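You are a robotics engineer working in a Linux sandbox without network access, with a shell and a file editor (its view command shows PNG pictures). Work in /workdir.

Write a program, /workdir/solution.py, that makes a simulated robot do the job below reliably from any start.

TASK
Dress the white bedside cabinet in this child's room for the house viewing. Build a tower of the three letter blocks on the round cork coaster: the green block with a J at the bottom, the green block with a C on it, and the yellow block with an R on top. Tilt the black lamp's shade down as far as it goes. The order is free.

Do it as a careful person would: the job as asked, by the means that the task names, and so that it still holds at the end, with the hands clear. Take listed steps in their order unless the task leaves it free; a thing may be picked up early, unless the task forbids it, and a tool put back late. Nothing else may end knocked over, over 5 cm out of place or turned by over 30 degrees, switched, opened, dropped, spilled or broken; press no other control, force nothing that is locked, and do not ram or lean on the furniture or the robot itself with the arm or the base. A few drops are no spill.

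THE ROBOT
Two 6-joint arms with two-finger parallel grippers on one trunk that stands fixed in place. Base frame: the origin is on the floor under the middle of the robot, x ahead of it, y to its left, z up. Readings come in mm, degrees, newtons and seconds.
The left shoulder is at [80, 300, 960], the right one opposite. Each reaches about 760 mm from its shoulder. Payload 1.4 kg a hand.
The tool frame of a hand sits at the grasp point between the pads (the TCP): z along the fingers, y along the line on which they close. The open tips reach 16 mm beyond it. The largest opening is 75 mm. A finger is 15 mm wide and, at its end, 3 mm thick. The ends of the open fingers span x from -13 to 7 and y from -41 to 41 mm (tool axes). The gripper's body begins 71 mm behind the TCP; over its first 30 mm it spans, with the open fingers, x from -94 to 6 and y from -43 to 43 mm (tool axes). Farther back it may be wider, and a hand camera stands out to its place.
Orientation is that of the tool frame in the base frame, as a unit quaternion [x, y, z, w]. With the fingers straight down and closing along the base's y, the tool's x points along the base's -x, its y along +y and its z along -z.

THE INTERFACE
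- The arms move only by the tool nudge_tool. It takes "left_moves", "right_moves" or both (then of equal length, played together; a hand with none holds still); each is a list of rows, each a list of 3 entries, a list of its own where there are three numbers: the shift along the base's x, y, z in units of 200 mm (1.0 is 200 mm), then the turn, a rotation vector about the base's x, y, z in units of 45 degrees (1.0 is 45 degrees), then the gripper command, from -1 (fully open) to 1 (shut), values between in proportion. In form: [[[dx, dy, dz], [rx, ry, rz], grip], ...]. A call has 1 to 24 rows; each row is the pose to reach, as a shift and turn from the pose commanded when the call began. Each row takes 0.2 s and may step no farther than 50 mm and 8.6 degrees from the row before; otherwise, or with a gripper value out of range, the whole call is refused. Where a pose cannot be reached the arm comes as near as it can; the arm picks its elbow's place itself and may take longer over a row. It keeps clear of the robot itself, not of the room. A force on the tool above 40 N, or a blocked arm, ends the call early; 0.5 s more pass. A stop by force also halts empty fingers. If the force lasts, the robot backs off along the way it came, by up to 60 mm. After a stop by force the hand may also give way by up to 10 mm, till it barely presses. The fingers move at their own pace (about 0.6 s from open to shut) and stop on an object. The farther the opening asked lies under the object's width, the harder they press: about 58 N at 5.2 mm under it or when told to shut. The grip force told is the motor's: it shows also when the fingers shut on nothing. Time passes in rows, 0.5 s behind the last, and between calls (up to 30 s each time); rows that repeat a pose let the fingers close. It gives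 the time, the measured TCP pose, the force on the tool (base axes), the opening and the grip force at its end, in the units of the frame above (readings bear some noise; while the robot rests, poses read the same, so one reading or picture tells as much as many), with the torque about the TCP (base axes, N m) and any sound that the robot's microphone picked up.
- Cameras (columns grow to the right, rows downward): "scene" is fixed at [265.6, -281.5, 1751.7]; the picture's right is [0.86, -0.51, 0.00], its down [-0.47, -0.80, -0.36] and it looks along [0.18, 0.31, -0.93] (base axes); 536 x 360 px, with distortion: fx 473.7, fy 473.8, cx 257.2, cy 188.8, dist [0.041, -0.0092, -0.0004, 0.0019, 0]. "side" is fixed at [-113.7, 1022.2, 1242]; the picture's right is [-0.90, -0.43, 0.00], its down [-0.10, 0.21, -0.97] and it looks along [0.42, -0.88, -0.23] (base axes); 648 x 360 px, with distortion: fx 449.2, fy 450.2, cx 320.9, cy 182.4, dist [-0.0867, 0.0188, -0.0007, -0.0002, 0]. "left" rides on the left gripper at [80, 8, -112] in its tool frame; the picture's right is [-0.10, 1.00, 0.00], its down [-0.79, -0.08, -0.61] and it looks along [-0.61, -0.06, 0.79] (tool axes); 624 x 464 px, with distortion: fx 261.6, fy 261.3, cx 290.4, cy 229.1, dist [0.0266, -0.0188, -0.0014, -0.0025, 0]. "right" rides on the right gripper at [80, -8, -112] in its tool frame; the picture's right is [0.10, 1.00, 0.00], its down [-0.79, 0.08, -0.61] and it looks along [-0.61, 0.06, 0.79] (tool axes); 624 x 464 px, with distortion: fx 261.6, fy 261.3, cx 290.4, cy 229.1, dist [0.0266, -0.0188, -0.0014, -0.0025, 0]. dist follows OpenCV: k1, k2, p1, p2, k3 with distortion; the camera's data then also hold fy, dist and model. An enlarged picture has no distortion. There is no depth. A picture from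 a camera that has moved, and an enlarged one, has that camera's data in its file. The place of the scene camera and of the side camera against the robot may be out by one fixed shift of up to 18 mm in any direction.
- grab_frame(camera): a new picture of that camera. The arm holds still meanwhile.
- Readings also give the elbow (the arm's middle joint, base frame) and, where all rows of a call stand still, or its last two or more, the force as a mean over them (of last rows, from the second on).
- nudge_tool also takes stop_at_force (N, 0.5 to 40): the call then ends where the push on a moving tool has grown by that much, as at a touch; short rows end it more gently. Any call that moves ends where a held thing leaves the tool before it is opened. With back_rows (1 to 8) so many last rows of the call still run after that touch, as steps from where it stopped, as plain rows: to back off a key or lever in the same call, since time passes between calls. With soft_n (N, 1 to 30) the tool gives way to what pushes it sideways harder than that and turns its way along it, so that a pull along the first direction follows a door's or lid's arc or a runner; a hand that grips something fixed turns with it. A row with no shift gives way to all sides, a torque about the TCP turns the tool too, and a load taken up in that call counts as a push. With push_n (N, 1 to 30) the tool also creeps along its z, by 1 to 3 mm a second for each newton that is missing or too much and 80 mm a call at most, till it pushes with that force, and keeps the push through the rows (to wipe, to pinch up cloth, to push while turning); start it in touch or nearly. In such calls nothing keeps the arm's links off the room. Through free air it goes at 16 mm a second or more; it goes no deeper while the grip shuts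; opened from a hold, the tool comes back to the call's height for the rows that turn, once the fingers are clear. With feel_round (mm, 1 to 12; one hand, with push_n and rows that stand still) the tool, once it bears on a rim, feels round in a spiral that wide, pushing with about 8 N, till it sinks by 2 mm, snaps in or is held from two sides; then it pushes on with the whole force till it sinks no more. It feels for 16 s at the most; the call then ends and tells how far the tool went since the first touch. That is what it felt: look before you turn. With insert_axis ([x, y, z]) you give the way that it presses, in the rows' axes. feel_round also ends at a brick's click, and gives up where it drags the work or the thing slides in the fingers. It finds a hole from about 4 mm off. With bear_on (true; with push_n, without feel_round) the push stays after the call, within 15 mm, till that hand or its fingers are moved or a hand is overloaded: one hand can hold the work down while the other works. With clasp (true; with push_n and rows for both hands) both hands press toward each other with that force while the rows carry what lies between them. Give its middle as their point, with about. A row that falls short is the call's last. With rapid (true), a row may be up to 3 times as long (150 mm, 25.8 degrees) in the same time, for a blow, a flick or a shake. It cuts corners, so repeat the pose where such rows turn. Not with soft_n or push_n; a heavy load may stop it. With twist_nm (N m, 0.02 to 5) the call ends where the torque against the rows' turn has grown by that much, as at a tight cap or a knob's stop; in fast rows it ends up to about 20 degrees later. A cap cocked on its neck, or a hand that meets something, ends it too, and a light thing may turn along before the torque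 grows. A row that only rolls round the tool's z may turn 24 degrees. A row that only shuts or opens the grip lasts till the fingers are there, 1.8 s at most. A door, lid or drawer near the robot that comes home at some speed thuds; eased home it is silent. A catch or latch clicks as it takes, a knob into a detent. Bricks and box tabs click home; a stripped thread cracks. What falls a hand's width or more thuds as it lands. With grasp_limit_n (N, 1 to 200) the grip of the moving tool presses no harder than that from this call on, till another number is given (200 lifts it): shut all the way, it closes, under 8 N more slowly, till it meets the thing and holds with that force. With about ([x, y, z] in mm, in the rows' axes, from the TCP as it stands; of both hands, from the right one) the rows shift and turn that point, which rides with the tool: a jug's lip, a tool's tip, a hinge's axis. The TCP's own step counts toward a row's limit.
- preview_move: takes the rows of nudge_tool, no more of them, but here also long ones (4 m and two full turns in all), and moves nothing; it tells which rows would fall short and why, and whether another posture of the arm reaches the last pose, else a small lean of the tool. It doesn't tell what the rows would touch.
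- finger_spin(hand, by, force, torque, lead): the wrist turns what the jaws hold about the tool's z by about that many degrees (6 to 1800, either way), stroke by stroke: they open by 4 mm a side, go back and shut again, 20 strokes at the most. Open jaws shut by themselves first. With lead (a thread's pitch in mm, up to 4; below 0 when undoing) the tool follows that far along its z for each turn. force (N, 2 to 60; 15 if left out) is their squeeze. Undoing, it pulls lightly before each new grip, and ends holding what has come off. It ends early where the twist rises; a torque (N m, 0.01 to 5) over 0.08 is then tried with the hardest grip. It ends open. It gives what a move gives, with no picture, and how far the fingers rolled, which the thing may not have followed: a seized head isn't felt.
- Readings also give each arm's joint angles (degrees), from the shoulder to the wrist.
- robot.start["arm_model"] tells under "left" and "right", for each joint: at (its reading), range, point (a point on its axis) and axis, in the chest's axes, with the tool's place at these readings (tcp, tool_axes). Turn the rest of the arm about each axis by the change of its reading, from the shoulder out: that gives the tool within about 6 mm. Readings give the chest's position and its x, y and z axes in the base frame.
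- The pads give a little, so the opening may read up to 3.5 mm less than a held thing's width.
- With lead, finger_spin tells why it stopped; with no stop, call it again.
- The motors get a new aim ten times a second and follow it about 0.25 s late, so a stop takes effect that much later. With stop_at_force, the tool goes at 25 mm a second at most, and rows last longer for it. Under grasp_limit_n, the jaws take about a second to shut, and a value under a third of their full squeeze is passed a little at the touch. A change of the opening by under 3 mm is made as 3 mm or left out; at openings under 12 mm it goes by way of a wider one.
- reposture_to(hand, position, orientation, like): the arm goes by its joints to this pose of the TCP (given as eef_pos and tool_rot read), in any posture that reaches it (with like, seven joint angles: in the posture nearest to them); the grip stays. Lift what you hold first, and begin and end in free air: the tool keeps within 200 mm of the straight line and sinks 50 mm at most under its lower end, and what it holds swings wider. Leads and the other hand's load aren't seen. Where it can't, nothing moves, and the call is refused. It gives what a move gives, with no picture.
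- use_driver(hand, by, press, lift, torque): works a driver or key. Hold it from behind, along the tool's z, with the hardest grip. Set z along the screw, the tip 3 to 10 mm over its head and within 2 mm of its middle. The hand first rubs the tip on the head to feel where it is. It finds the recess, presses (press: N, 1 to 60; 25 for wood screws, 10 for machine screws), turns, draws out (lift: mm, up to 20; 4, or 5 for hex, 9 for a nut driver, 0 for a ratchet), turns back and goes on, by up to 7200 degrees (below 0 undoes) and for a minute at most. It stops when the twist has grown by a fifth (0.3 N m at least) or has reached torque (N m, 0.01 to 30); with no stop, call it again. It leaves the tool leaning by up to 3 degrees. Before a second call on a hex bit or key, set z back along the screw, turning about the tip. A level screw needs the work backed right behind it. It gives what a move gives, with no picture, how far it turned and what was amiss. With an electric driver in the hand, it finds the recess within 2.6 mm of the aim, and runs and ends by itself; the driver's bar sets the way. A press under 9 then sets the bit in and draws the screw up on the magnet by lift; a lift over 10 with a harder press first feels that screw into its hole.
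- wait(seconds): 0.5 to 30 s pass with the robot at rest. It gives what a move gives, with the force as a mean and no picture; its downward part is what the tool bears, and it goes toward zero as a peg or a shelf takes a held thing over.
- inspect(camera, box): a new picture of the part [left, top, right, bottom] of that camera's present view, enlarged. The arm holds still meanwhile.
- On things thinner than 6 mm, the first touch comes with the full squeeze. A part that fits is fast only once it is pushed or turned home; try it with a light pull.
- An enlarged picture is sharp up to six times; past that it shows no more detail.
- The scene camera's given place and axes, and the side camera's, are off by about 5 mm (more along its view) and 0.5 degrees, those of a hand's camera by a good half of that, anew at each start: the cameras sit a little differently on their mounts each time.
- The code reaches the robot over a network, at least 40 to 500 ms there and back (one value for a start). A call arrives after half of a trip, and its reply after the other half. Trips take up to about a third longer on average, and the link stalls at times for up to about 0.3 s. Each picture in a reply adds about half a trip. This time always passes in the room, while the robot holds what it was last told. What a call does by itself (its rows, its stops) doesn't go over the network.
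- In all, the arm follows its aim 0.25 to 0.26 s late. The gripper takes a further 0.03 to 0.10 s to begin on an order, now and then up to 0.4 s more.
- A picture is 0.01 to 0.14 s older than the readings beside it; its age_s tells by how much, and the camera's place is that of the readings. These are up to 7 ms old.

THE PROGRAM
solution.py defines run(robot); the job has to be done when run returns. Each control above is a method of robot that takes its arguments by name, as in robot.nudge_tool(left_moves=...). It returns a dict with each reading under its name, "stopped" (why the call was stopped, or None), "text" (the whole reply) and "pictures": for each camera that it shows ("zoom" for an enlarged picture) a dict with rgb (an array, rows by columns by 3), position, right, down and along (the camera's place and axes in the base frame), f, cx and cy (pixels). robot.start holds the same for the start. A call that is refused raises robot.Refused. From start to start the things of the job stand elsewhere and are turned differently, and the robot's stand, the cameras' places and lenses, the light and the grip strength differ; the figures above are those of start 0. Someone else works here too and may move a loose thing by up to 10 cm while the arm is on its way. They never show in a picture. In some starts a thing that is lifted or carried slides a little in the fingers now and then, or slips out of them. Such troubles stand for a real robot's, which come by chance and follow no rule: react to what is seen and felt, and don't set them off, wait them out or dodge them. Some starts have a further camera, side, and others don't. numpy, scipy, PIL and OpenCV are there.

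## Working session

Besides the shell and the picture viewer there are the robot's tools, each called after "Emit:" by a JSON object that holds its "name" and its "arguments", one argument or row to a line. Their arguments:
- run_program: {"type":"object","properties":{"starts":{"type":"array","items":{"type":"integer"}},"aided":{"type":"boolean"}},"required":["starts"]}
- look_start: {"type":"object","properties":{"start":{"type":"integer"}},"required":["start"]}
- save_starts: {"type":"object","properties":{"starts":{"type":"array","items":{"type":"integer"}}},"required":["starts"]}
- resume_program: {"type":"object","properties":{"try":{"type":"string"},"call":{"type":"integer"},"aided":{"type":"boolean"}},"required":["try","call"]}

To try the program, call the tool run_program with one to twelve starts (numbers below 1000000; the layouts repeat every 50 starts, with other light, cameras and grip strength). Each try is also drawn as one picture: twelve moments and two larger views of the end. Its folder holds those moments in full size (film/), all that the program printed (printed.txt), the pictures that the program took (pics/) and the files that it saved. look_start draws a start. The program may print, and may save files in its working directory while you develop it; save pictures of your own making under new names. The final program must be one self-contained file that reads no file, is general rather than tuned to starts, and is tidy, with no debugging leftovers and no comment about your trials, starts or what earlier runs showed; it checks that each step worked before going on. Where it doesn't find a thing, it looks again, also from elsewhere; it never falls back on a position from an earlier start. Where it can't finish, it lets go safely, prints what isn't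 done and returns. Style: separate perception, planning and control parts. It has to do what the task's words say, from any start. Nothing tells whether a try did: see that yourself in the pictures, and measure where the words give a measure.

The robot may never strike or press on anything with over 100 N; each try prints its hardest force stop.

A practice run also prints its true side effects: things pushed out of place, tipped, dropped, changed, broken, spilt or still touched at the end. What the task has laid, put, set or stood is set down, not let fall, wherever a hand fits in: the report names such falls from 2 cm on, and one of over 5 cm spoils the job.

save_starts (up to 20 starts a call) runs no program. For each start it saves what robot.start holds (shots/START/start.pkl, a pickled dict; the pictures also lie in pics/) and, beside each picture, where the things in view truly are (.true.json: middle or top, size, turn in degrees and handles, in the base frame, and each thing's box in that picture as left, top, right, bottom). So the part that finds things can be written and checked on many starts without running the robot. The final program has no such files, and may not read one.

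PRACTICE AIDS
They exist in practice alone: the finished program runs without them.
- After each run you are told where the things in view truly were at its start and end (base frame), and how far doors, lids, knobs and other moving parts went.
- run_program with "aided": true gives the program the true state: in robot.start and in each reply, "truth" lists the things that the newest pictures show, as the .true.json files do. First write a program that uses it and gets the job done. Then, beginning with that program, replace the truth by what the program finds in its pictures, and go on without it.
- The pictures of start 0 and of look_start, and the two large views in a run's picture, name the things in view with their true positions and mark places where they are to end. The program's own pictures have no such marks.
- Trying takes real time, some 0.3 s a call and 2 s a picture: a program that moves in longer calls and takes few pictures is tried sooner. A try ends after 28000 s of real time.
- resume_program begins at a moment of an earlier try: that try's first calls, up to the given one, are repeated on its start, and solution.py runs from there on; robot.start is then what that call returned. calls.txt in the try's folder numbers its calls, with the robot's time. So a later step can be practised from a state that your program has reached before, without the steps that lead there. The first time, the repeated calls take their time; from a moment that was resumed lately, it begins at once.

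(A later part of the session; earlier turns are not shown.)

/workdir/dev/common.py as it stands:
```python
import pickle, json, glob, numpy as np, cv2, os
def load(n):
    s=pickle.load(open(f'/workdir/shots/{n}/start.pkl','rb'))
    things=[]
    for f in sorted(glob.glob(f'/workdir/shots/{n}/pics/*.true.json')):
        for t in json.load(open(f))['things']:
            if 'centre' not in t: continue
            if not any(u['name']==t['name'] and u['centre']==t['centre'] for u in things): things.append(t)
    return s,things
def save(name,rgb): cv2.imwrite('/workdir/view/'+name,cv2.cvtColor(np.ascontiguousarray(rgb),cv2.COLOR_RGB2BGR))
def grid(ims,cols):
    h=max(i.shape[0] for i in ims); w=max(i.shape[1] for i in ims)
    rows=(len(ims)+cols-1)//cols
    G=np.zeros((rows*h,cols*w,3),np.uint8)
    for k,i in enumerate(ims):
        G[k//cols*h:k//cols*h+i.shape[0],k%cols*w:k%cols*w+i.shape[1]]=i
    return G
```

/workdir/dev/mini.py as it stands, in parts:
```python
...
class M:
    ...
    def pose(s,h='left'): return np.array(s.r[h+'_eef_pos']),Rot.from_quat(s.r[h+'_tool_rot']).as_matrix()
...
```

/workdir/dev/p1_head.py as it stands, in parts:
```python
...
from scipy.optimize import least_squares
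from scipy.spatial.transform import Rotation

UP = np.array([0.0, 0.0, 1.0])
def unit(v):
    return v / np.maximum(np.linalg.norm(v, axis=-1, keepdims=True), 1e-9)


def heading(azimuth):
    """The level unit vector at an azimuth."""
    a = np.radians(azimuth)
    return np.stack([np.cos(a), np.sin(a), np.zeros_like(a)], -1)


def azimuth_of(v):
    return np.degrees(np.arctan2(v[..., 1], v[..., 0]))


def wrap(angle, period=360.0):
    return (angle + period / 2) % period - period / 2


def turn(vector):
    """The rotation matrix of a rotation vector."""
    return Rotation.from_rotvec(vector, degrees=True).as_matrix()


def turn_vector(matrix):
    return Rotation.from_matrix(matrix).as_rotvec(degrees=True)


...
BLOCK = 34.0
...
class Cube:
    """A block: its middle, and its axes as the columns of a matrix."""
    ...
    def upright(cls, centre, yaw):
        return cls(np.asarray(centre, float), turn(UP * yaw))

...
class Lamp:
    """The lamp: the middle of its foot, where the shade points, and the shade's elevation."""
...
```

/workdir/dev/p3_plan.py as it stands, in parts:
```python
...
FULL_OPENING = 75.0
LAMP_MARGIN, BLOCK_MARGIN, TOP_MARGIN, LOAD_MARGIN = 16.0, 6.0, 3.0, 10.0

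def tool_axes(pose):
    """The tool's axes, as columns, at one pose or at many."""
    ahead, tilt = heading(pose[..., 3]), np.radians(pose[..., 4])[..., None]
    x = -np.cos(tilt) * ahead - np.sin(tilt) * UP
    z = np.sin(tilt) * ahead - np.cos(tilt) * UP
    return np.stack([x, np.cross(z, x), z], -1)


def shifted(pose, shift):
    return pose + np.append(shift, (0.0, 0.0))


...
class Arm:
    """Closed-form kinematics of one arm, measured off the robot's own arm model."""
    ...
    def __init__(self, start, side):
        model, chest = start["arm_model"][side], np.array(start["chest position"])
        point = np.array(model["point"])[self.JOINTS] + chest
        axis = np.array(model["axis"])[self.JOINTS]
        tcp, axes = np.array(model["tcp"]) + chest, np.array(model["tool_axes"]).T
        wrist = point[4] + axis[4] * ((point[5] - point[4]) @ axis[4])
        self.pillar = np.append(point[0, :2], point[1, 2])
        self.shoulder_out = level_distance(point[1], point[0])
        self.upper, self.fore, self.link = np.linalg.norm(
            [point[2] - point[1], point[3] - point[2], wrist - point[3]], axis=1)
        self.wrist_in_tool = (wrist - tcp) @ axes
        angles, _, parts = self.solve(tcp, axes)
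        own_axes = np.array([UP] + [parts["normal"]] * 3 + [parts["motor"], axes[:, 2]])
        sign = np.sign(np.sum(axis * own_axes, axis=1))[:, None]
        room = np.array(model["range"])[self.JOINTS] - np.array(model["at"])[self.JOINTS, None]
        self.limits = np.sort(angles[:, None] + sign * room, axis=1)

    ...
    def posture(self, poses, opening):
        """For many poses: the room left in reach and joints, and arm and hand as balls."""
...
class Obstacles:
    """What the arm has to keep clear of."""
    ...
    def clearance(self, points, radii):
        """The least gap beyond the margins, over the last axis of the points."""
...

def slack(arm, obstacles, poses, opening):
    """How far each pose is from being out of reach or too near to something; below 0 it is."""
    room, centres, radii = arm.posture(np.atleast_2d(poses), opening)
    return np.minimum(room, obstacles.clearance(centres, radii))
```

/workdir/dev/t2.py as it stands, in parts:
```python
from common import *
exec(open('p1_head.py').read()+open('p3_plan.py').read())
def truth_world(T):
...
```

```bash
cd /workdir/dev; cat > p2a_view.py <<'E'
# ======================================================================================
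# Perception
# ======================================================================================

class View:
    """A picture together with the camera that took it."""

    def __init__(self, picture):
        self.rgb = np.asarray(picture["rgb"], np.float32)
        self.size = np.array(self.rgb.shape[1::-1])
        self.position = np.array(picture["position"], float)
        self.axes = Rotation.from_matrix(
            np.array([picture["right"], picture["down"], picture["along"]], float).T).as_matrix()
        self.focal = np.array([picture["f"], picture.get("fy", picture["f"])], float)
        self.centre = np.array([picture["cx"], picture["cy"]], float)
        self.dist = np.array(picture.get("dist", np.zeros(5)), float)

    def project(self, points):
        local = (points - self.position) @ self.axes
        depth = np.maximum(local[..., 2], 1.0)
        x, y = np.clip(local[..., 0] / depth, -2, 2), np.clip(local[..., 1] / depth, -2, 2)
        k1, k2, p1, p2, k3 = self.dist
        r2 = np.minimum(x * x + y * y, 2.5)
        gain = 1 + r2 * (k1 + r2 * (k2 + r2 * k3))
        bent = np.stack([x * gain + 2 * p1 * x * y + p2 * (r2 + 2 * x * x),
                         y * gain + 2 * p2 * x * y + p1 * (r2 + 2 * y * y)], -1)
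        return self.centre + self.focal * bent

    def ray(self, pixel):
        """The line of sight through a pixel, scaled to unit depth."""
        bent = ((np.asarray(pixel, float) - self.centre) / self.focal).reshape(1, 1, 2)
        return self.axes @ np.append(cv2.undistortPoints(bent, np.eye(3), self.dist).ravel(), 1.0)

    def at_height(self, pixel, height):
        ray = self.ray(pixel)
        return self.position + ray * (height - self.position[2]) / min(ray[2], -1e-3)

    def scale(self, point):
        """Pixels per mm at a point."""
        return self.focal[0] / max((point - self.position) @ self.axes[:, 2], 1.0)

    def shows(self, points):
        pixels = self.project(points)
        return np.all((pixels > 1) & (pixels < self.size - 2), -1)

    def sample(self, image, points):
        pixels = self.project(points)
        return map_coordinates(image, [pixels[..., 1], pixels[..., 0]], order=1, mode="nearest")

    def ink(self, colour, blur):
        """How strongly each pixel shows a colour, whatever the light: about 1 on the paint."""
        r, g, b = np.moveaxis(cv2.GaussianBlur(self.rgb, (0, 0), max(blur, 0.3)), -1, 0)
        if colour == "green":
            return (g - r) / (g + r + 30) / 0.28
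        if colour == "yellow":
            return (g - b) / (g + b + 30) / 0.40
        if colour == "cork":
            return (r - b) / (r + b + 30) / 0.25
        return -np.log(np.maximum(r, np.maximum(g, b)) + 12)


def peak(curves, steps):
    """Where each curve (a row) is highest, between the steps, and how high it is there."""
    best = np.clip(curves.argmax(1), 1, len(steps) - 2)
    rows = np.arange(len(curves))
    before, at, after = (curves[rows, best + k] for k in (-1, 0, 1))
    bend = np.maximum(2 * at - before - after, 1e-9)
    return steps[best] + np.clip((after - before) / (2 * bend), -1, 1) * (steps[1] - steps[0]), at


def edge_residual(view, points, outward, tangent):
    """A function that tells how far (mm) model points are seen from these edge points."""
    pixels = view.project(points)
    along = unit(view.project(points + tangent) - pixels)
    across = np.stack([-along[:, 1], along[:, 0]], -1)
    across *= np.sign(np.sum((view.project(points + outward) - pixels) * across, -1))[:, None]
    across /= view.scale(points.mean(0))
    return lambda model: np.sum((view.project(model) - pixels) * across, -1)


# ---- Blocks: every face bears a painted frame, and the frames give the block's pose.

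FRAME_MIDDLE, FRAME_WIDTH = 14.0, 2.4


def frame_samples(count):
    """Points along the frames in the block's axes, with their faces' normals, the ways
    out from the faces' middles and the ways along the frames."""
    ways = np.vstack([np.eye(3), -np.eye(3)])
    rows = [(n * BLOCK / 2 + out * FRAME_MIDDLE + np.cross(n, out) * t, n, out, np.cross(n, out))
            for n in ways for out in ways if n @ out == 0 for t in np.linspace(-10.5, 10.5, count)]
    return np.array(rows).swapaxes(0, 1)


def visible_frames(view, cube, samples, hidden):
    """The samples that face the camera, in the block's axes and in the base's."""
    placed = samples @ cube.axes.T
    placed[0] += cube.centre
    seen = np.sum(unit(view.position - placed[0]) * placed[1], -1) > 0.2
    if hidden is not None:
        seen &= ~hidden(placed[0])
    return samples[0][seen], placed[:, seen]


def search_cube(view, colour, guesses, radius, hidden=None):
    """The guess that best matches the picture when slid by up to radius (mm) across it."""
    shrink = min(1.0, 0.9 / view.scale(guesses[0].centre))
    ink = cv2.resize(view.ink(colour, 0.45 / shrink), None, fx=shrink, fy=shrink)
    reach = int(radius * view.scale(guesses[0].centre) * shrink) + 1
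    pad = 2 * reach + 2
    ink = np.pad(ink, pad, mode="edge")
    windows = np.lib.stride_tricks.sliding_window_view(ink, (2 * reach + 1,) * 2)
    samples, best = frame_samples(4), (-np.inf, None, None)
    for cube in guesses:
        _, (points, _, outward, _) = visible_frames(view, cube, samples, hidden)
        if not len(points):
            continue
        values = []
        for offset in (0.0, -3.0, 2.8):
            pixels = np.rint((view.project(points + offset * outward) + 0.5) * shrink - 0.5)
            x, y = np.clip(pixels + pad - reach, 0, np.array(windows.shape[1::-1]) - 1).T
            values.append(windows[y.astype(int), x.astype(int)])
        contrast = np.clip(values[0] - np.maximum(values[1], values[2]), -0.1, 0.4)
        score = contrast.sum(0) / np.sqrt(len(points))
        if score.max() > best[0]:
            row, column = np.unravel_index(score.argmax(), score.shape)
            best = (score.max(), cube, np.array([column - reach, row - reach]) / shrink)
    _, cube, slide = best
    if cube is None:
        return None
    ray = view.ray(view.project(cube.centre) + slide)
    return Cube(view.position + ray * view.focal[0] / view.scale(cube.centre), cube.axes)


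def refine_cube(view, colour, cube, hidden=None, stiffness=0.02):
    """Fits the frames to the picture. Gives the cube and the share of its frames that fit.
    The stiffness holds the cube to the lean that it was guessed to have."""
    pixel = 1 / view.scale(cube.centre)
    ink = view.ink(colour, max(0.2 / pixel, 0.6))
    samples, guessed, share = frame_samples(9), cube.axes, 0.0
    for span in (3.0, 2.2, 1.5, 1.0, 1.0):
        local, (points, _, outward, tangent) = visible_frames(view, cube, samples, hidden)
        steps = np.linspace(-span, span, 31)

        def ink_at(offset):
            return view.sample(ink, points[:, None] + (steps + offset)[:, None] * outward[:, None])

        half, rim = FRAME_WIDTH / 2, max(0.45, 0.8 * pixel)
        rise = np.maximum(ink_at(rim - half) - ink_at(-rim - half), 0)
        fall = np.maximum(ink_at(half - rim) - ink_at(half + rim), 0)
        offset, contrast = peak(np.sqrt(rise * fall), steps)
        good = (contrast > 0.15) & view.shows(points)
        if good.sum() < 14:
            return cube, 0.0
        miss = edge_residual(view, (points + offset[:, None] * outward)[good],
                             outward[good], tangent[good])

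        def residual(x):
            axes = turn(x[3:]) @ cube.axes
            return np.append(miss(cube.centre + x[:3] + local[good] @ axes.T),
                             stiffness * turn_vector(axes @ guessed.T)[:2])

        fit = least_squares(residual, np.zeros(6), loss="cauchy", f_scale=0.15 * span, max_nfev=12)
        cube = Cube(cube.centre + fit.x[:3], turn(fit.x[3:]) @ cube.axes)
        share = np.sum(np.abs(fit.fun[:-2]) < max(0.3, 0.6 * pixel)) / len(points)
    return cube, share


E
cat > t3.py <<'E'
from common import *
exec(open('p1_head.py').read()+open('p2a_view.py').read())
import time
L=pickle.load(open('../runs/004_start0/log.pkl','rb'))
ims=[]
def draw(v,cube,im=None):
    im=v.rgb.astype(np.uint8).copy() if im is None else im
    _,(p,_,o,_)=visible_frames(v,cube,frame_samples(9),None)
    for d in(-FRAME_WIDTH/2,FRAME_WIDTH/2):
        for u in v.project(p+d*o): cv2.circle(im,(int(u[0]*16),int(u[1]*16)),12,(255,0,0),-1,cv2.LINE_AA,4)
    return im
for i,col,X in((1,'green',[434,170,737]),(1,'green',[556,186,737]),(2,'green',[434,170,737]),(3,'yellow',[403,-147,737])):
    v=View(L[i]['pictures']['zoom']); t=time.time()
    c=search_cube(v,col,[Cube.upright(X,y) for y in range(0,90,5)],30); t1=time.time()
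    for FRAME_MIDDLE in (13.6,13.8,14,14.2):
      c2,q=refine_cube(v,col,c)
      ink=v.ink(col,.6)
      loc,(p,_,o,tg)=visible_frames(v,c2,frame_samples(9),None)
      st=np.linspace(-2.5,2.5,101); pr=v.sample(ink,p[:,None]+st[:,None]*o[:,None]); g=np.gradient(pr,axis=1)
      a,_=peak(g,st); b,_=peak(-g,st)
      print(FRAME_MIDDLE,np.round(c2.centre,1),round(c2.yaw,1),round(c2.lean,1),round(q,2),'edges',np.round([np.median(a),np.median(b),np.median(np.abs((a+b)/2))],3),np.round(np.median(pr,0)[[0,50,100]],2),round(t1-t,2))
    FRAME_MIDDLE=14
    ims.append(draw(v,refine_cube(v,col,c)[0]))
save('z.png',grid(ims[2:],2))
E
python3 t3.py
```

```text
13.6 [439.7 170.7 735.1] -2.3 0.2 0.75 edges [-0.779  0.647  0.092] [-0.11  0.48 -0.33] 0.03
13.8 [442.3 177.3 720.5] -2.2 0.3 0.75 edges [-0.724  0.642  0.102] [-0.12  0.47 -0.33] 0.03
14 [444.9 183.8 706.1] -2.2 0.5 0.75 edges [-0.672  0.585  0.144] [-0.11  0.46 -0.33] 0.03
14.2 [447.4 190.4 691.5] -2.1 0.5 0.75 edges [-0.708  0.568  0.121] [-0.12  0.46 -0.32] 0.03
13.6 [561.2 185.8 734.7] 43.7 0.3 0.75 edges [-0.781  0.673  0.101] [-0.12  0.44 -0.28] 0.01
13.8 [565.3 192.4 720.4] 43.7 0.3 0.75 edges [-0.786  0.665  0.13 ] [-0.12  0.43 -0.29] 0.01
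14 [569.7 199.3 705.6] 43.6 0.4 0.75 edges [-0.768  0.623  0.129] [-0.12  0.43 -0.3 ] 0.01
14.2 [574.2 206.6 690.1] 43.5 0.5 0.75 edges [-0.683  0.584  0.149] [-0.12  0.43 -0.29] 0.01
13.6 [426.2 166.2 739.7] -2.1 2.7 1.0 edges [-0.87   0.728  0.081] [-0.08  0.5  -0.22] 0.02
13.8 [426.7 165.4 738.3] -1.9 2.5 0.75 edges [-0.951  0.637  0.162] [-0.08  0.47 -0.22] 0.02
14 [427.3 164.8 737. ] -2.0 2.4 0.67 edges [-0.919  0.621  0.14 ] [-0.08  0.42 -0.22] 0.02
14.2 [427.8 164.1 735.7] -2.0 2.3 0.67 edges [-0.945  0.597  0.161] [-0.08  0.41 -0.21] 0.02
13.6 [ 396.  -154.8  734.2] -31.4 3.6 1.0 edges [-0.945  0.859  0.058] [0.23 1.23 0.33] 0.01
13.8 [ 397.  -152.8  730.6] -31.4 3.9 0.83 edges [-0.966  0.839  0.086] [0.23 1.23 0.33] 0.01
14 [ 398.  -150.6  726.5] -31.3 4.4 0.75 edges [-0.967  0.896  0.056] [0.23 1.15 0.35] 0.01
14.2 [ 399.1 -148.5  722.7] -31.2 4.9 0.75 edges [-0.971  0.928  0.06 ] [0.23 1.13 0.36] 0.01
```

```bash
cd /workdir/dev; sed -i 's/FRAME_MIDDLE, FRAME_WIDTH = 14.0, 2.4/FRAME_MIDDLE, FRAME_WIDTH = 13.55, 1.9/; s|return (g - r) / (g + r + 30) / 0.28|return (g - r) / (g + r + 30) / 0.2|; s|for offset in (0.0, -3.0, 2.8)|for offset in (0.0, -2.6, 2.6)|' p2a_view.py
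python3 - <<'E'
s=open('p1_head.py').read()
s=s.replace("from scipy.spatial.transform","from scipy.sparse.csgraph import dijkstra\nfrom scipy.spatial.transform")
open('p1_head.py','w').write(s)
s=open('p3_plan.py').read()
s=s[:s.index('def slack(')]+'''def slack(arm, obstacles, poses, opening, loaded=False):
    """How far each pose is from being out of reach or too near to something; below 0 it is."""
    poses = np.atleast_2d(poses)
    room, centres, radii = arm.posture(poses, opening)
    room = np.minimum(room, obstacles.clearance(centres, radii))
    if loaded:
        rim = 21 * heading(np.arange(0.0, 360.0, 45.0)) - (BLOCK / 2 + GRIP_RISE) * UP
        room = np.minimum(room, obstacles.clearance(poses[:, None, :3] + rim, 4.0))
    return room


def pose_distance(a, b):
    return np.linalg.norm((a - b) * (1, 1, 1, 2, 2), axis=-1)


def plan_path(arm, obstacles, start, goal, opening, loaded=False):
    """Poses to go through in straight lines, the goal last; None where there is no way."""
    ends = np.array([start, goal])
    at_ends = np.minimum(slack(arm, obstacles, ends, opening, loaded), 0) - 1.0

    def free(poses):
        ramp = at_ends + 0.2 * pose_distance(poses[:, None], ends)
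        return slack(arm, obstacles, poses, opening, loaded) >= ramp.min(1).clip(max=TRAVEL_MARGIN)

    random = np.random.default_rng(0)
    spread = (40, 40, 30, 20, 0 if loaded else 10)
    for count, width in ((0, 0), (120, 1.0), (300, 2.2)):
        vias = start + random.random((count, 1)) * (goal - start) + shifted(np.zeros(5), 30 * UP)
        vias = vias + width * random.normal(size=(count, 5)) * spread
        raised = [shifted(end, rise * UP) for end in ends for rise in (20, 40, 60, 90, 120)]
        vias = np.vstack([raised, vias])
        nodes = np.vstack([ends, vias[free(vias)]])
        cost = pose_distance(nodes[:, None], nodes) + 25
        checked = np.zeros(cost.shape, bool)
        for _ in range(400):
            length, following = dijkstra(cost, indices=1, return_predecessors=True)
            if not np.isfinite(length[0]):
                break
            route = [0]
            while route[-1] != 1:
                route.append(following[route[-1]])
            for a, b in zip(route, route[1:]):
                line = np.linspace(nodes[a], nodes[b], int(cost[a, b] / 7))
                if not (checked[a, b] or free(line).all()):
                    cost[a, b] = cost[b, a] = 0
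                    break
                checked[a, b] = True
            else:
                return nodes[route[1:]]
    return None


'''
s=s.replace("LAMP_MARGIN, BLOCK_MARGIN, TOP_MARGIN, LOAD_MARGIN = 16.0, 6.0, 3.0, 10.0","LAMP_MARGIN, BLOCK_MARGIN, TOP_MARGIN = 16.0, 6.0, 3.0\nTRAVEL_MARGIN = 12.0  # kept on top of the others while the hand travels\nGRIP_RISE = 7.0  # the grasp point lies this far above a block's middle")
open('p3_plan.py','w').write(s)
E
cat > p4_control.py <<'E'
# ======================================================================================
# Control
# ======================================================================================

class Hand:
    """Moves one hand. Its true axes differ from those read by a twist that pictures tell."""

    ROW_SHIFT, ROW_TURN, MOST_ROWS = 200.0, 45.0, 22

    def __init__(self, robot, side):
        self.robot, self.side = robot, side
        self.reading = robot.start
        self.twist = np.eye(3)
        self.grip = -1.0

    def read(self, name):
        return np.array(self.reading[f"{self.side}_{name}"], float)

    @property
    def tcp(self):
        return self.read("eef_pos")

    @property
    def axes(self):
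        return Rotation.from_quat(self.read("tool_rot")).as_matrix() @ self.twist

    @property
    def opening(self):
        return float(self.read("opening"))

    @property
    def pose(self):
        axes, pan = self.axes, azimuth_of(self.tcp - self.read("elbow"))
        azimuth = pan + wrap(azimuth_of(axes[:, 1]) - 90 - pan)
        return np.append(self.tcp, (azimuth, np.degrees(np.arctan2(-axes[2, 0], -axes[2, 2]))))

    def send(self, shifts, turns, **options):
        rows = [[(shift / self.ROW_SHIFT).tolist(), (vector / self.ROW_TURN).tolist(), self.grip]
                for shift, vector in zip(shifts, turns)]
        self.reading = self.robot.nudge_tool(**{f"{self.side}_moves": rows}, **options)
        return self.reading["stopped"]

    def move(self, goal, step=25.0, **options):
        """Goes straight to a pose, easing in and out. Tells why it was stopped, if it was."""
        while True:
            start, axes = self.pose, self.axes
            skew = turn_vector(axes @ tool_axes(start).T)
            turning = np.abs(goal - start)[3:].sum() + np.linalg.norm(skew)
            rows = 1.4 * max(np.linalg.norm((goal - start)[:3]) / step, turning / 7.0) + 1
            part = min(1.0, (self.MOST_ROWS - 1) / rows)
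            time = np.linspace(0, 1, int(np.ceil(rows * part)) + 1)[1:]
            share = part * (time - 0.3 * np.sin(2 * np.pi * time) / (2 * np.pi))
            share = np.append(share, part)[:, None]
            poses = start + share * (goal - start)
            aims = turn((1 - share) * skew) @ tool_axes(poses)
            stopped = self.send(poses[:, :3] - start[:3], turn_vector(aims @ axes.T), **options)
            if stopped or part == 1.0:
                return stopped

    def set_opening(self, opening, **options):
        self.grip = float(1 - 2 * opening / FULL_OPENING)
        return self.send(np.zeros((3, 3)), np.zeros((3, 3)), **options)

    def corrected(self, view):
        """A view of this hand's camera, put where the camera truly is."""
        read_axes = self.axes @ self.twist.T
        fix = self.axes @ read_axes.T
        view.position = self.tcp + fix @ (view.position - self.tcp)
        view.axes = fix @ view.axes
        return view


E
cat > ../solution.py <<'E'
import sys, pickle, time; sys.path.insert(0,'/workdir/dev')
for f in 'p1_head p2a_view p3_plan p4_control'.split(): exec(open(f'/workdir/dev/{f}.py').read())
def truth_world(T):
    g=lambda nm:[t for t in T if t['name']==nm and 'centre' in t]
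    l=g('desk lamp')[0]; c=g('coaster')[0]
    lamp=Lamp(np.array(l['centre'][:2]+[720.]),l['yaw']+180,5.2)
    B=[Cube.upright(b['centre'],b['yaw']) for b in g('letter block')]
    return lamp,np.array(c['centre'][:2]+[726.]),B
def run(robot):
    s=robot.start; lamp,co,B=truth_world(s['truth']); arm=Arm(s,'left'); h=Hand(robot,'left'); log=[]
    ob=Obstacles(720,lamp.foot[0]+165,co,lamp,B)
    lv=View(s['pictures']['left']); cam_p=(lv.position-h.tcp)@h.axes; cam_a=h.axes.T@lv.axes
    def zoom(cam,v,X,mm,tag):
        u=v.project(X); r=max(mm*v.scale(X),v.size[1]/12)
        p=robot.inspect(camera=cam,box=[int(u[0]-r),int(u[1]-r),int(u[0]+r),int(u[1]+r)])['pictures']['zoom']
        log.append(dict(tag=tag,cam=cam,pic=p,X=X,tcp=h.tcp,axes=h.axes,q=h.read('joint angles'))); return p
    sv=View(s['pictures']['scene'])
    for k,b in enumerate(B): zoom('scene',sv,b.centre,50,k)
    zoom('scene',sv,co,80,'coaster'); zoom('scene',sv,lamp.hinge+[0,40,0],140,'shade')
    for k,t,rise in((0,10,60),(0,45,50),(0,45,25),(1,50,50),(2,45,55),('coaster',45,50)):
        c=co+UP*17 if k=='coaster' else B[k].centre
        P=np.array([[*(c+UP*(7+rise)),a,t] for a in range(-120,60,5)])
        sl=slack(arm,ob,P,75); g=P[np.argmax(np.minimum(sl,15)-0.02*np.abs(P[:,3]+20))]
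        t0=time.time(); path=plan_path(arm,ob,h.pose,g,75)
        print(k,'goal',g,sl.max().round(1),None if path is None else len(path),round(time.time()-t0,2))
        if path is None or sl.max()<0: continue
        for p in path: print('   ',h.move(p),np.round(h.pose-p,1),h.read('contact_force'))
        print('   ',h.move(g),np.round(h.pose-g,1),h.read('contact_force'))
        lv.position=h.tcp+h.axes@cam_p; lv.axes=h.axes@cam_a
        zoom('left',lv,c,70 if k=='coaster' else 42,k)
    pickle.dump(log,open('log.pkl','wb'))
E
```

```text
(no output)
```

Emit:
{"name": "run_program", "arguments": {
  "starts": [0,1,4,14],
  "aided": true
}}

```text
start 0: the program crashed; ended at 38 s after 25 calls; force stops 0; side effects: none; picture: runs/006_start0/film.png
truly, at the start (base frame, mm): letter block middle [434.0, 170.0, 737.0], turned 178.0 degrees; coaster top [529.0, 49.0, 726.0], turned -19.0 degrees; letter block middle [556.0, 186.0, 737.0], turned -46.0 degrees; letter block middle [403.0, -147.0, 737.0], turned -125.0 degrees; lamp shade middle [547.0, -100.0, 1045.0], turned to 33.0 degrees (shut -30.0, open 35.0); desk lamp middle [560.0, -195.0, 871.0], turned -82.0 degrees; lamp switch middle [559.0, -191.0, 1037.0], turned to 90.0 degrees (shut 0.0, open 90.0); coaster middle [529.0, 49.0, 723.0], turned -19.0 degrees
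truly, at the end (base frame, mm): letter block middle [434.0, 170.0, 737.0], turned 178.0 degrees; coaster top [529.0, 49.0, 726.0], turned -19.0 degrees; letter block middle [556.0, 186.0, 737.0], turned -46.0 degrees; letter block middle [403.0, -147.0, 737.0], turned -125.0 degrees; lamp shade middle [547.0, -100.0, 1045.0], turned to 33.0 degrees (shut -30.0, open 35.0); coaster middle [529.0, 49.0, 723.0], turned -19.0 degrees; desk lamp middle [560.0, -195.0, 871.0], turned -82.0 degrees; lamp switch middle [559.0, -191.0, 1037.0], turned to 90.0 degrees (shut 0.0, open 90.0); tide pools book cover middle [552.0, -52.0, 445.0], turned to -0.0 degrees (shut 0.0, open 180.0); book middle [550.0, -52.0, 436.0], turned -90.0 degrees; cabinet left door middle [408.0, 65.0, 430.0], turned to 0.0 degrees (shut 0.0, open 105.0); lamp cord middle [702.0, -225.0, 505.0]
truly, parts that move: lamp shade turns from -30 (shut) to 35 (open) degrees: 33 at the start, 33 to 33 on the way, 33 at the end; lamp switch turns from 0 (shut) to 90 (open) degrees: 90 at the start, 90 to 90 on the way, 90 at the end; cabinet left door turns from 0 (shut) to 105 (open) degrees: 0 at the start, 0 to 0 on the way, 0 at the end; tide pools book cover turns from 0 (shut) to 180 (open) degrees: -0 at the start, -0 to -0 on the way, -0 at the end; cabinet right door turns from 0 (shut) to 105 (open) degrees: 0 at the start, 0 to 0 on the way, 0 at the end
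0 goal [434. 170. 804. -20.  10.] 33.8 1 0.0
    None [-1.1  2.8  3.2  0.3  0.1] [-4.6  1.6  1.1]
    None [-1.4  0.1 -0.8 -0.  -0.2] [-3.9  2.   2. ]
0 goal [434. 170. 794. -20.  45.] 26.7 1 0.0
    None [ 2.7 -2.7 -5.  -0.  -0.5] [ 4.  -0.4 -1.2]
    None [ 0.5 -0.9  0.5  0.   0.2] [ 2.6 -0.9 -2.2]
0 goal [434. 170. 769.   0.  45.] 14.3 1 0.0
    None [-0.2  2.5  3.7 -0.3  0.5] [-1.5  2.4  1.6]
    None [-0.6  0.1  0.3 -0.   0. ] [-2.4  3.3  2.6]
1 goal [556. 186. 794. -20.  50.] 27.2 1 0.01
    None [-1.  -3.2  2.5  0.5  0.2] [-3.8  0.7  1.2]
    None [ 0.5  0.3  0.   0.1 -0. ] [-4.6  0.4  1.9]
2 goal [ 403. -147.  799.  -20.   45.] 30.8 1 0.0
    None [-0.3 -0.5 -0.4 -0.1 -0.4] [-1.8  4.3  1. ]
    None [ 0.6 -0.2 -0.1  0.2 -0.2] [-1.   3.2  1.4]
coaster goal [529.  49. 800. -20.  45.] 53.7 2 0.07
    None [ -3.2  -0.2 -11.    0.4  -1.1] [ 3.3 -1.7 -2.5]
    None [-1.5  0.4  3.7 -0.1  0.8] [-3.4  1.6 -1.2]
    None [ 2.6 -2.1  7.2 -0.1  1.1] [-3.7  1.6  0.7]
Traceback (most recent call last):
  File "solution.py", line 30, in run
    zoom('left',lv,c,70 if k=='coaster' else 42,k)
    ~~~~^^^^^^^^^^^^^^^^^^^^^^^^^^^^^^^^^^^^^^^^^^
  File "solution.py", line 15, in zoom
    p=robot.inspect(camera=cam,box=[int(u[0]-r),int(u[1]-r),int(u[0]+r),int(u[1]+r)])['pictures']['zoom']
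      ~~~~~~~~~~~~~^^^^^^^^^^^^^^^^^^^^^^^^^^^^^^^^^^^^^^^^^^^^^^^^^^^^^^^^^^^^^^^^^^
Refused: -27 is not a number from 0 to 464

start 1: the program crashed; ended at 32 s after 25 calls; force stops 0; side effects: none; picture: runs/006_start1/film.png
truly, at the start (base frame, mm): letter block middle [405.0, 112.0, 737.0], turned 0.0 degrees; coaster top [583.0, 24.0, 726.0], turned -16.0 degrees; letter block middle [627.0, 145.0, 737.0], turned -17.0 degrees; letter block middle [394.0, -88.0, 737.0], turned -46.0 degrees; lamp shade middle [547.0, -100.0, 1045.0], turned to 33.0 degrees (shut -30.0, open 35.0); desk lamp middle [560.0, -195.0, 871.0], turned -82.0 degrees; lamp switch middle [559.0, -191.0, 1037.0], turned to 90.0 degrees (shut 0.0, open 90.0); coaster middle [583.0, 24.0, 723.0], turned -16.0 degrees
truly, at the end (base frame, mm): letter block middle [405.0, 112.0, 737.0], turned 0.0 degrees; coaster top [583.0, 24.0, 726.0], turned -16.0 degrees; letter block middle [627.0, 145.0, 737.0], turned -17.0 degrees; letter block middle [394.0, -88.0, 737.0], turned -46.0 degrees; lamp shade middle [547.0, -100.0, 1045.0], turned to 33.0 degrees (shut -30.0, open 35.0); coaster middle [583.0, 24.0, 723.0], turned -16.0 degrees; desk lamp middle [560.0, -195.0, 871.0], turned -82.0 degrees; lamp switch middle [559.0, -191.0, 1037.0], turned to 90.0 degrees (shut 0.0, open 90.0); tide pools book cover middle [552.0, -52.0, 445.0], turned to -0.0 degrees (shut 0.0, open 180.0); lamp cord middle [702.0, -225.0, 505.0]; cabinet left door middle [408.0, 65.0, 430.0], turned to 0.0 degrees (shut 0.0, open 105.0)
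truly, parts that move: lamp shade turns from -30 (shut) to 35 (open) degrees: 33 at the start, 33 to 33 on the way, 33 at the end; lamp switch turns from 0 (shut) to 90 (open) degrees: 90 at the start, 90 to 90 on the way, 90 at the end; cabinet left door turns from 0 (shut) to 105 (open) degrees: 0 at the start, 0 to 0 on the way, 0 at the end; tide pools book cover turns from 0 (shut) to 180 (open) degrees: -0 at the start, -0 to -0 on the way, -0 at the end; cabinet right door turns from 0 (shut) to 105 (open) degrees: 0 at the start, 0 to 0 on the way, 0 at the end
0 goal [405. 112. 804. -20.  10.] 33.9 1 0.01
    None [-2.8  2.2  2.  -0.1 -0.2] [-3.5  2.9  1.6]
    None [ 1.6 -0.5  0.7 -0.   0.2] [-3.2  3.6 -0.1]
0 goal [405. 112. 794. -20.  45.] 26.8 1 0.0
    None [ 0.5 -0.5 -6.5  0.5 -0.7] [ 2.5 -2.2 -2.9]
    None [ 2.3 -1.2  0.6  0.3  0.3] [ 2.3 -1.3 -3.1]
0 goal [405. 112. 769.   0.  45.] 14.6 1 0.01
    None [-0.9  0.   4.3 -0.8  0.5] [-0.9  0.6  0.8]
    None [-1.4  0.2  0.1  0.   0.2] [-2.   2.3  1.3]
1 goal [627. 145. 794. -20.  50.] 27.1 1 0.01
    None [ 1.  -2.1  3.6  0.6  0.4] [-4.7  0.5  0. ]
    None [-0.3 -0.1  0.4  0.1 -0.1] [-3.7  0.9  1.6]
2 goal [394. -88. 799. -20.  45.] 30.7 2 0.1
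    None [  1.    2.5 -10.2  -0.5  -0.9] [ 2.7 -1.2 -2. ]
    None [ 0.7 -0.2  8.3 -0.   0.8] [-1.9  3.1  1.4]
    None [-0.5  0.6 -0.4 -0.1 -0.2] [-1.9  3.9  0.6]
coaster goal [583.  24. 800. -35.  45.] 46.6 2 0.06
    None [-4.7  0.1 -1.1  0.6 -0.3] [-4.7  1.5  1.5]
    None [ 1.9 -4.   4.6 -0.6  0.8] [-4.8  2.1  1.8]
    None [ 2.6 -1.1  2.3 -0.2  0.6] [-1.   0.   2.3]
Traceback (most recent call last):
  File "solution.py", line 30, in run
    zoom('left',lv,c,70 if k=='coaster' else 42,k)
    ~~~~^^^^^^^^^^^^^^^^^^^^^^^^^^^^^^^^^^^^^^^^^^
  File "solution.py", line 15, in zoom
    p=robot.inspect(camera=cam,box=[int(u[0]-r),int(u[1]-r),int(u[0]+r),int(u[1]+r)])['pictures']['zoom']
      ~~~~~~~~~~~~~^^^^^^^^^^^^^^^^^^^^^^^^^^^^^^^^^^^^^^^^^^^^^^^^^^^^^^^^^^^^^^^^^^
Refused: -18 is not a number from 0 to 464

start 4: the program crashed; ended at 1 s after 5 calls; force stops 0; side effects: none; picture: runs/006_start4/film.png
truly, at the start (base frame, mm): letter block middle [512.0, 197.0, 737.0], turned -49.0 degrees; coaster top [525.0, 72.0, 726.0], turned 169.0 degrees; letter block middle [580.0, 198.0, 737.0], turned -90.0 degrees; letter block middle [469.0, -129.0, 737.0], turned 82.0 degrees; lamp shade middle [597.0, -100.0, 1045.0], turned to 33.0 degrees (shut -30.0, open 35.0); desk lamp middle [610.0, -195.0, 871.0], turned -82.0 degrees; lamp switch middle [609.0, -191.0, 1037.0], turned to 90.0 degrees (shut 0.0, open 90.0); coaster middle [525.0, 72.0, 723.0], turned 169.0 degrees
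truly, at the end (base frame, mm): letter block middle [512.0, 197.0, 737.0], turned -49.0 degrees; coaster top [525.0, 72.0, 726.0], turned 169.0 degrees; letter block middle [580.0, 198.0, 737.0], turned -90.0 degrees; letter block middle [469.0, -129.0, 737.0], turned 82.0 degrees; lamp shade middle [597.0, -100.0, 1045.0], turned to 33.0 degrees (shut -30.0, open 35.0); desk lamp middle [610.0, -195.0, 871.0], turned -82.0 degrees; lamp switch middle [609.0, -191.0, 1037.0], turned to 90.0 degrees (shut 0.0, open 90.0); coaster middle [525.0, 72.0, 723.0], turned 169.0 degrees
truly, parts that move: lamp shade turns from -30 (shut) to 35 (open) degrees: 33 at the start, 33 to 33 on the way, 33 at the end; lamp switch turns from 0 (shut) to 90 (open) degrees: 90 at the start, 90 to 90 on the way, 90 at the end
Traceback (most recent call last):
  File "solution.py", line 19, in run
    zoom('scene',sv,co,80,'coaster'); zoom('scene',sv,lamp.hinge+[0,40,0],140,'shade')
                                      ~~~~^^^^^^^^^^^^^^^^^^^^^^^^^^^^^^^^^^^^^^^^^^^^
  File "solution.py", line 15, in zoom
    p=robot.inspect(camera=cam,box=[int(u[0]-r),int(u[1]-r),int(u[0]+r),int(u[1]+r)])['pictures']['zoom']
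      ~~~~~~~~~~~~~^^^^^^^^^^^^^^^^^^^^^^^^^^^^^^^^^^^^^^^^^^^^^^^^^^^^^^^^^^^^^^^^^^
Refused: 382 is not a number from 0 to 360

start 14: the program crashed; ended at 39 s after 25 calls; force stops 0; side effects: none; picture: runs/006_start14/film.png
truly, at the start (base frame, mm): letter block middle [490.0, 112.0, 737.0], turned 47.0 degrees; coaster top [559.0, -23.0, 726.0], turned -93.0 degrees; letter block middle [663.0, 71.0, 737.0], turned 46.0 degrees; letter block middle [419.0, -91.0, 737.0], turned 25.0 degrees; lamp shade middle [547.0, -150.0, 1045.0], turned to 33.0 degrees (shut -30.0, open 35.0); desk lamp middle [560.0, -245.0, 871.0], turned -82.0 degrees; lamp switch middle [559.0, -241.0, 1037.0], turned to 90.0 degrees (shut 0.0, open 90.0); coaster middle [559.0, -23.0, 723.0], turned -93.0 degrees
truly, at the end (base frame, mm): letter block middle [476.0, 58.0, 737.0], turned 60.0 degrees; coaster top [559.0, -23.0, 726.0], turned -93.0 degrees; letter block middle [663.0, 71.0, 737.0], turned 46.0 degrees; letter block middle [419.0, -91.0, 737.0], turned 25.0 degrees; lamp shade middle [547.0, -150.0, 1045.0], turned to 33.0 degrees (shut -30.0, open 35.0); coaster middle [559.0, -23.0, 723.0], turned -93.0 degrees; desk lamp middle [560.0, -245.0, 871.0], turned -82.0 degrees; lamp switch middle [559.0, -241.0, 1037.0], turned to 90.0 degrees (shut 0.0, open 90.0); cabinet left door middle [408.0, 15.0, 430.0], turned to 0.0 degrees (shut 0.0, open 105.0); lamp cord middle [702.0, -275.0, 505.0]; cabinet right door middle [408.0, -222.0, 430.0], turned to 0.0 degrees (shut 0.0, open 105.0)
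truly, parts that move: lamp shade turns from -30 (shut) to 35 (open) degrees: 33 at the start, 33 to 33 on the way, 33 at the end; lamp switch turns from 0 (shut) to 90 (open) degrees: 90 at the start, 90 to 90 on the way, 90 at the end; cabinet left door turns from 0 (shut) to 105 (open) degrees: 0 at the start, 0 to 0 on the way, 0 at the end; cabinet right door turns from 0 (shut) to 105 (open) degrees: 0 at the start, 0 to 0 on the way, 0 at the end
0 goal [490. 112. 804. -20.  10.] 33.8 1 0.01
    None [-1.1  1.6  4.1  0.1  0.1] [-3.7  1.1  0.2]
    None [ 0.3 -0.1  1.1  0.   0.1] [-5.9  2.8  0.3]
0 goal [490. 112. 794. -20.  45.] 26.7 1 0.0
    None [ -0.2   0.2 -10.    0.2  -1.1] [ 3.  -1.4  0.8]
    None [ 0.3 -0.4  0.2 -0.   0.4] [ 3.8 -0.8 -0.9]
0 goal [490. 112. 769. -45.  45.] 14.3 1 0.0
    None [ 1.1 -2.3  8.3 -0.   1. ] [-3.5  0.2  2.5]
    None [-0.6 -0.4  0.2  0.2 -0.1] [-3.4 -0.2  1. ]
1 goal [663.  71. 794. -20.  50.] 24.1 1 0.01
    None [ 1.   2.2  3.2 -0.5  0.1] [-6.4  2.8  2. ]
    None [ 0.   0.   0.1 -0.1  0. ] [-3.8  2.3  2.1]
2 goal [419. -91. 799. -20.  45.] 30.4 2 0.09
    None [ -1.4   0.5 -12.4   0.1  -1.4] [ 3.3 -1.2 -1.9]
    None [-0.4  2.4 -3.4  0.   0.5] [ 0.1  1.3 -2.2]
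    None [ 0.2  0.5  0.5 -0.1  0.1] [-0.5  0.6 -2.7]
coaster goal [559. -23. 800. -35.  45.] 45.0 2 0.04
    None [-0.1 -4.6 12.7  0.7  0.5] [-2.7  1.6  1.6]
    None [ 0.3 -0.7  1.3 -0.3  0.5] [-4.9  3.1  1. ]
    None [ 0.5 -0.9  0.4 -0.2  0.1] [-4.9  2.8  1.1]
Traceback (most recent call last):
  File "solution.py", line 30, in run
    zoom('left',lv,c,70 if k=='coaster' else 42,k)
    ~~~~^^^^^^^^^^^^^^^^^^^^^^^^^^^^^^^^^^^^^^^^^^
  File "solution.py", line 15, in zoom
    p=robot.inspect(camera=cam,box=[int(u[0]-r),int(u[1]-r),int(u[0]+r),int(u[1]+r)])['pictures']['zoom']
      ~~~~~~~~~~~~~^^^^^^^^^^^^^^^^^^^^^^^^^^^^^^^^^^^^^^^^^^^^^^^^^^^^^^^^^^^^^^^^^^
Refused: -10 is not a number from 0 to 464
```

```bash
cd /workdir
python3 - <<'E'
s=open('solution.py').read()
s=s.replace("box=[int(u[0]-r),int(u[1]-r),int(u[0]+r),int(u[1]+r)]","box=np.clip([u-r,u+r],0,v.size).astype(int).ravel().tolist()")
s=s.replace("def run(robot):","def run(robot):\n    sys.stdout=open('out.txt','w')")
open('solution.py','w').write(s)
E
```

```text
(no output)
```

Emit:
{"name": "run_program", "arguments": {
  "starts": [0,1,4,27],
  "aided": true
}}

```text
start 0: the program ran to its end; ended at 38 s after 25 calls; force stops 0; side effects: none; picture: runs/007_start0/film.png
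truly, at the start (base frame, mm): letter block middle [434.0, 170.0, 737.0], turned 178.0 degrees; coaster top [529.0, 49.0, 726.0], turned -19.0 degrees; letter block middle [556.0, 186.0, 737.0], turned -46.0 degrees; letter block middle [403.0, -147.0, 737.0], turned -125.0 degrees; lamp shade middle [547.0, -100.0, 1045.0], turned to 33.0 degrees (shut -30.0, open 35.0); desk lamp middle [560.0, -195.0, 871.0], turned -82.0 degrees; lamp switch middle [559.0, -191.0, 1037.0], turned to 90.0 degrees (shut 0.0, open 90.0); coaster middle [529.0, 49.0, 723.0], turned -19.0 degrees
truly, at the end (base frame, mm): letter block middle [485.0, 132.0, 737.0], turned 180.0 degrees; coaster top [529.0, 49.0, 726.0], turned -19.0 degrees; letter block middle [556.0, 186.0, 737.0], turned -46.0 degrees; letter block middle [403.0, -147.0, 737.0], turned -125.0 degrees; lamp shade middle [547.0, -100.0, 1045.0], turned to 33.0 degrees (shut -30.0, open 35.0); coaster middle [529.0, 49.0, 723.0], turned -19.0 degrees; desk lamp middle [560.0, -195.0, 871.0], turned -82.0 degrees; lamp switch middle [559.0, -191.0, 1037.0], turned to 90.0 degrees (shut 0.0, open 90.0); tide pools book cover middle [552.0, -52.0, 445.0], turned to -0.0 degrees (shut 0.0, open 180.0); book middle [550.0, -52.0, 436.0], turned -90.0 degrees; cabinet left door middle [408.0, 65.0, 430.0], turned to 0.0 degrees (shut 0.0, open 105.0); lamp cord middle [702.0, -225.0, 505.0]
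truly, parts that move: lamp shade turns from -30 (shut) to 35 (open) degrees: 33 at the start, 33 to 33 on the way, 33 at the end; lamp switch turns from 0 (shut) to 90 (open) degrees: 90 at the start, 90 to 90 on the way, 90 at the end; cabinet left door turns from 0 (shut) to 105 (open) degrees: 0 at the start, 0 to 0 on the way, 0 at the end; tide pools book cover turns from 0 (shut) to 180 (open) degrees: -0 at the start, -0 to -0 on the way, -0 at the end; cabinet right door turns from 0 (shut) to 105 (open) degrees: 0 at the start, 0 to 0 on the way, 0 at the end

start 1: the program ran to its end; ended at 32 s after 25 calls; force stops 0; side effects: none; picture: runs/007_start1/film.png
truly, at the start (base frame, mm): letter block middle [405.0, 112.0, 737.0], turned 0.0 degrees; coaster top [583.0, 24.0, 726.0], turned -16.0 degrees; letter block middle [627.0, 145.0, 737.0], turned -17.0 degrees; letter block middle [394.0, -88.0, 737.0], turned -46.0 degrees; lamp shade middle [547.0, -100.0, 1045.0], turned to 33.0 degrees (shut -30.0, open 35.0); desk lamp middle [560.0, -195.0, 871.0], turned -82.0 degrees; lamp switch middle [559.0, -191.0, 1037.0], turned to 90.0 degrees (shut 0.0, open 90.0); coaster middle [583.0, 24.0, 723.0], turned -16.0 degrees
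truly, at the end (base frame, mm): letter block middle [404.0, 176.0, 737.0], turned 1.0 degrees; coaster top [583.0, 24.0, 726.0], turned -16.0 degrees; letter block middle [627.0, 145.0, 737.0], turned -17.0 degrees; letter block middle [394.0, -88.0, 737.0], turned -46.0 degrees; lamp shade middle [547.0, -100.0, 1045.0], turned to 33.0 degrees (shut -30.0, open 35.0); coaster middle [583.0, 24.0, 723.0], turned -16.0 degrees; desk lamp middle [560.0, -195.0, 871.0], turned -82.0 degrees; lamp switch middle [559.0, -191.0, 1037.0], turned to 90.0 degrees (shut 0.0, open 90.0); tide pools book cover middle [552.0, -52.0, 445.0], turned to -0.0 degrees (shut 0.0, open 180.0); lamp cord middle [702.0, -225.0, 505.0]; cabinet left door middle [408.0, 65.0, 430.0], turned to 0.0 degrees (shut 0.0, open 105.0)
truly, parts that move: lamp shade turns from -30 (shut) to 35 (open) degrees: 33 at the start, 33 to 33 on the way, 33 at the end; lamp switch turns from 0 (shut) to 90 (open) degrees: 90 at the start, 90 to 90 on the way, 90 at the end; cabinet left door turns from 0 (shut) to 105 (open) degrees: 0 at the start, 0 to 0 on the way, 0 at the end; tide pools book cover turns from 0 (shut) to 180 (open) degrees: -0 at the start, -0 to -0 on the way, -0 at the end; cabinet right door turns from 0 (shut) to 105 (open) degrees: 0 at the start, 0 to 0 on the way, 0 at the end

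start 4: the program ran to its end; ended at 29 s after 23 calls; force stops 0; side effects: none; picture: runs/007_start4/film.png
truly, at the start (base frame, mm): letter block middle [512.0, 197.0, 737.0], turned -49.0 degrees; coaster top [525.0, 72.0, 726.0], turned 169.0 degrees; letter block middle [580.0, 198.0, 737.0], turned -90.0 degrees; letter block middle [469.0, -129.0, 737.0], turned 82.0 degrees; lamp shade middle [597.0, -100.0, 1045.0], turned to 33.0 degrees (shut -30.0, open 35.0); desk lamp middle [610.0, -195.0, 871.0], turned -82.0 degrees; lamp switch middle [609.0, -191.0, 1037.0], turned to 90.0 degrees (shut 0.0, open 90.0); coaster middle [525.0, 72.0, 723.0], turned 169.0 degrees
truly, at the end (base frame, mm): letter block middle [479.0, 158.0, 737.0], turned -54.0 degrees; coaster top [525.0, 72.0, 726.0], turned 169.0 degrees; letter block middle [580.0, 198.0, 737.0], turned -90.0 degrees; letter block middle [469.0, -129.0, 737.0], turned 82.0 degrees; lamp shade middle [597.0, -100.0, 1045.0], turned to 33.0 degrees (shut -30.0, open 35.0); coaster middle [525.0, 72.0, 723.0], turned 169.0 degrees; desk lamp middle [610.0, -195.0, 871.0], turned -82.0 degrees; lamp switch middle [609.0, -191.0, 1037.0], turned to 90.0 degrees (shut 0.0, open 90.0); cabinet left door middle [458.0, 65.0, 430.0], turned to 0.0 degrees (shut 0.0, open 105.0); tide pools book cover middle [602.0, -52.0, 445.0], turned to -0.0 degrees (shut 0.0, open 180.0); book middle [600.0, -52.0, 436.0], turned -90.0 degrees
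truly, parts that move: lamp shade turns from -30 (shut) to 35 (open) degrees: 33 at the start, 33 to 33 on the way, 33 at the end; lamp switch turns from 0 (shut) to 90 (open) degrees: 90 at the start, 90 to 90 on the way, 90 at the end; cabinet left door turns from 0 (shut) to 105 (open) degrees: 0 at the start, 0 to 0 on the way, 0 at the end; tide pools book cover turns from 0 (shut) to 180 (open) degrees: -0 at the start, -0 to -0 on the way, -0 at the end; cabinet right door turns from 0 (shut) to 105 (open) degrees: 0 at the start, 0 to 0 on the way, 0 at the end

start 27: the program ran to its end; ended at 28 s after 25 calls; force stops 0; side effects: none; picture: runs/007_start27/film.png
truly, at the start (base frame, mm): letter block middle [541.0, 150.0, 737.0], turned 72.0 degrees; coaster top [598.0, -7.0, 726.0], turned 112.0 degrees; letter block middle [660.0, 136.0, 737.0], turned -47.0 degrees; letter block middle [495.0, -73.0, 737.0], turned 24.0 degrees; lamp shade middle [597.0, -100.0, 1045.0], turned to 33.0 degrees (shut -30.0, open 35.0); desk lamp middle [610.0, -195.0, 871.0], turned -82.0 degrees; coaster middle [598.0, -7.0, 723.0], turned 112.0 degrees
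truly, at the end (base frame, mm): letter block middle [541.0, 150.0, 737.0], turned 72.0 degrees; coaster top [598.0, -7.0, 726.0], turned 112.0 degrees; letter block middle [660.0, 136.0, 737.0], turned -47.0 degrees; letter block middle [495.0, -73.0, 737.0], turned 24.0 degrees; lamp shade middle [597.0, -100.0, 1045.0], turned to 33.0 degrees (shut -30.0, open 35.0); coaster middle [598.0, -7.0, 723.0], turned 112.0 degrees; desk lamp middle [610.0, -195.0, 871.0], turned -82.0 degrees; tide pools book cover middle [602.0, -52.0, 445.0], turned to -0.0 degrees (shut 0.0, open 180.0); book middle [600.0, -52.0, 436.0], turned -90.0 degrees; lamp cord middle [752.0, -225.0, 505.0]; cabinet left door middle [458.0, 65.0, 430.0], turned to 0.0 degrees (shut 0.0, open 105.0); cabinet right door middle [458.0, -172.0, 430.0], turned to 0.0 degrees (shut 0.0, open 105.0); lamp plug middle [788.0, -110.0, 420.0], turned -90.0 degrees
truly, parts that move: lamp shade turns from -30 (shut) to 35 (open) degrees: 33 at the start, 33 to 33 on the way, 33 at the end; lamp switch turns from 0 (shut) to 90 (open) degrees: 90 at the start, 90 to 90 on the way, 90 at the end; cabinet left door turns from 0 (shut) to 105 (open) degrees: 0 at the start, 0 to 0 on the way, 0 at the end; tide pools book cover turns from 0 (shut) to 180 (open) degrees: -0 at the start, -0 to -0 on the way, -0 at the end; cabinet right door turns from 0 (shut) to 105 (open) degrees: 0 at the start, 0 to 0 on the way, 0 at the end
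```

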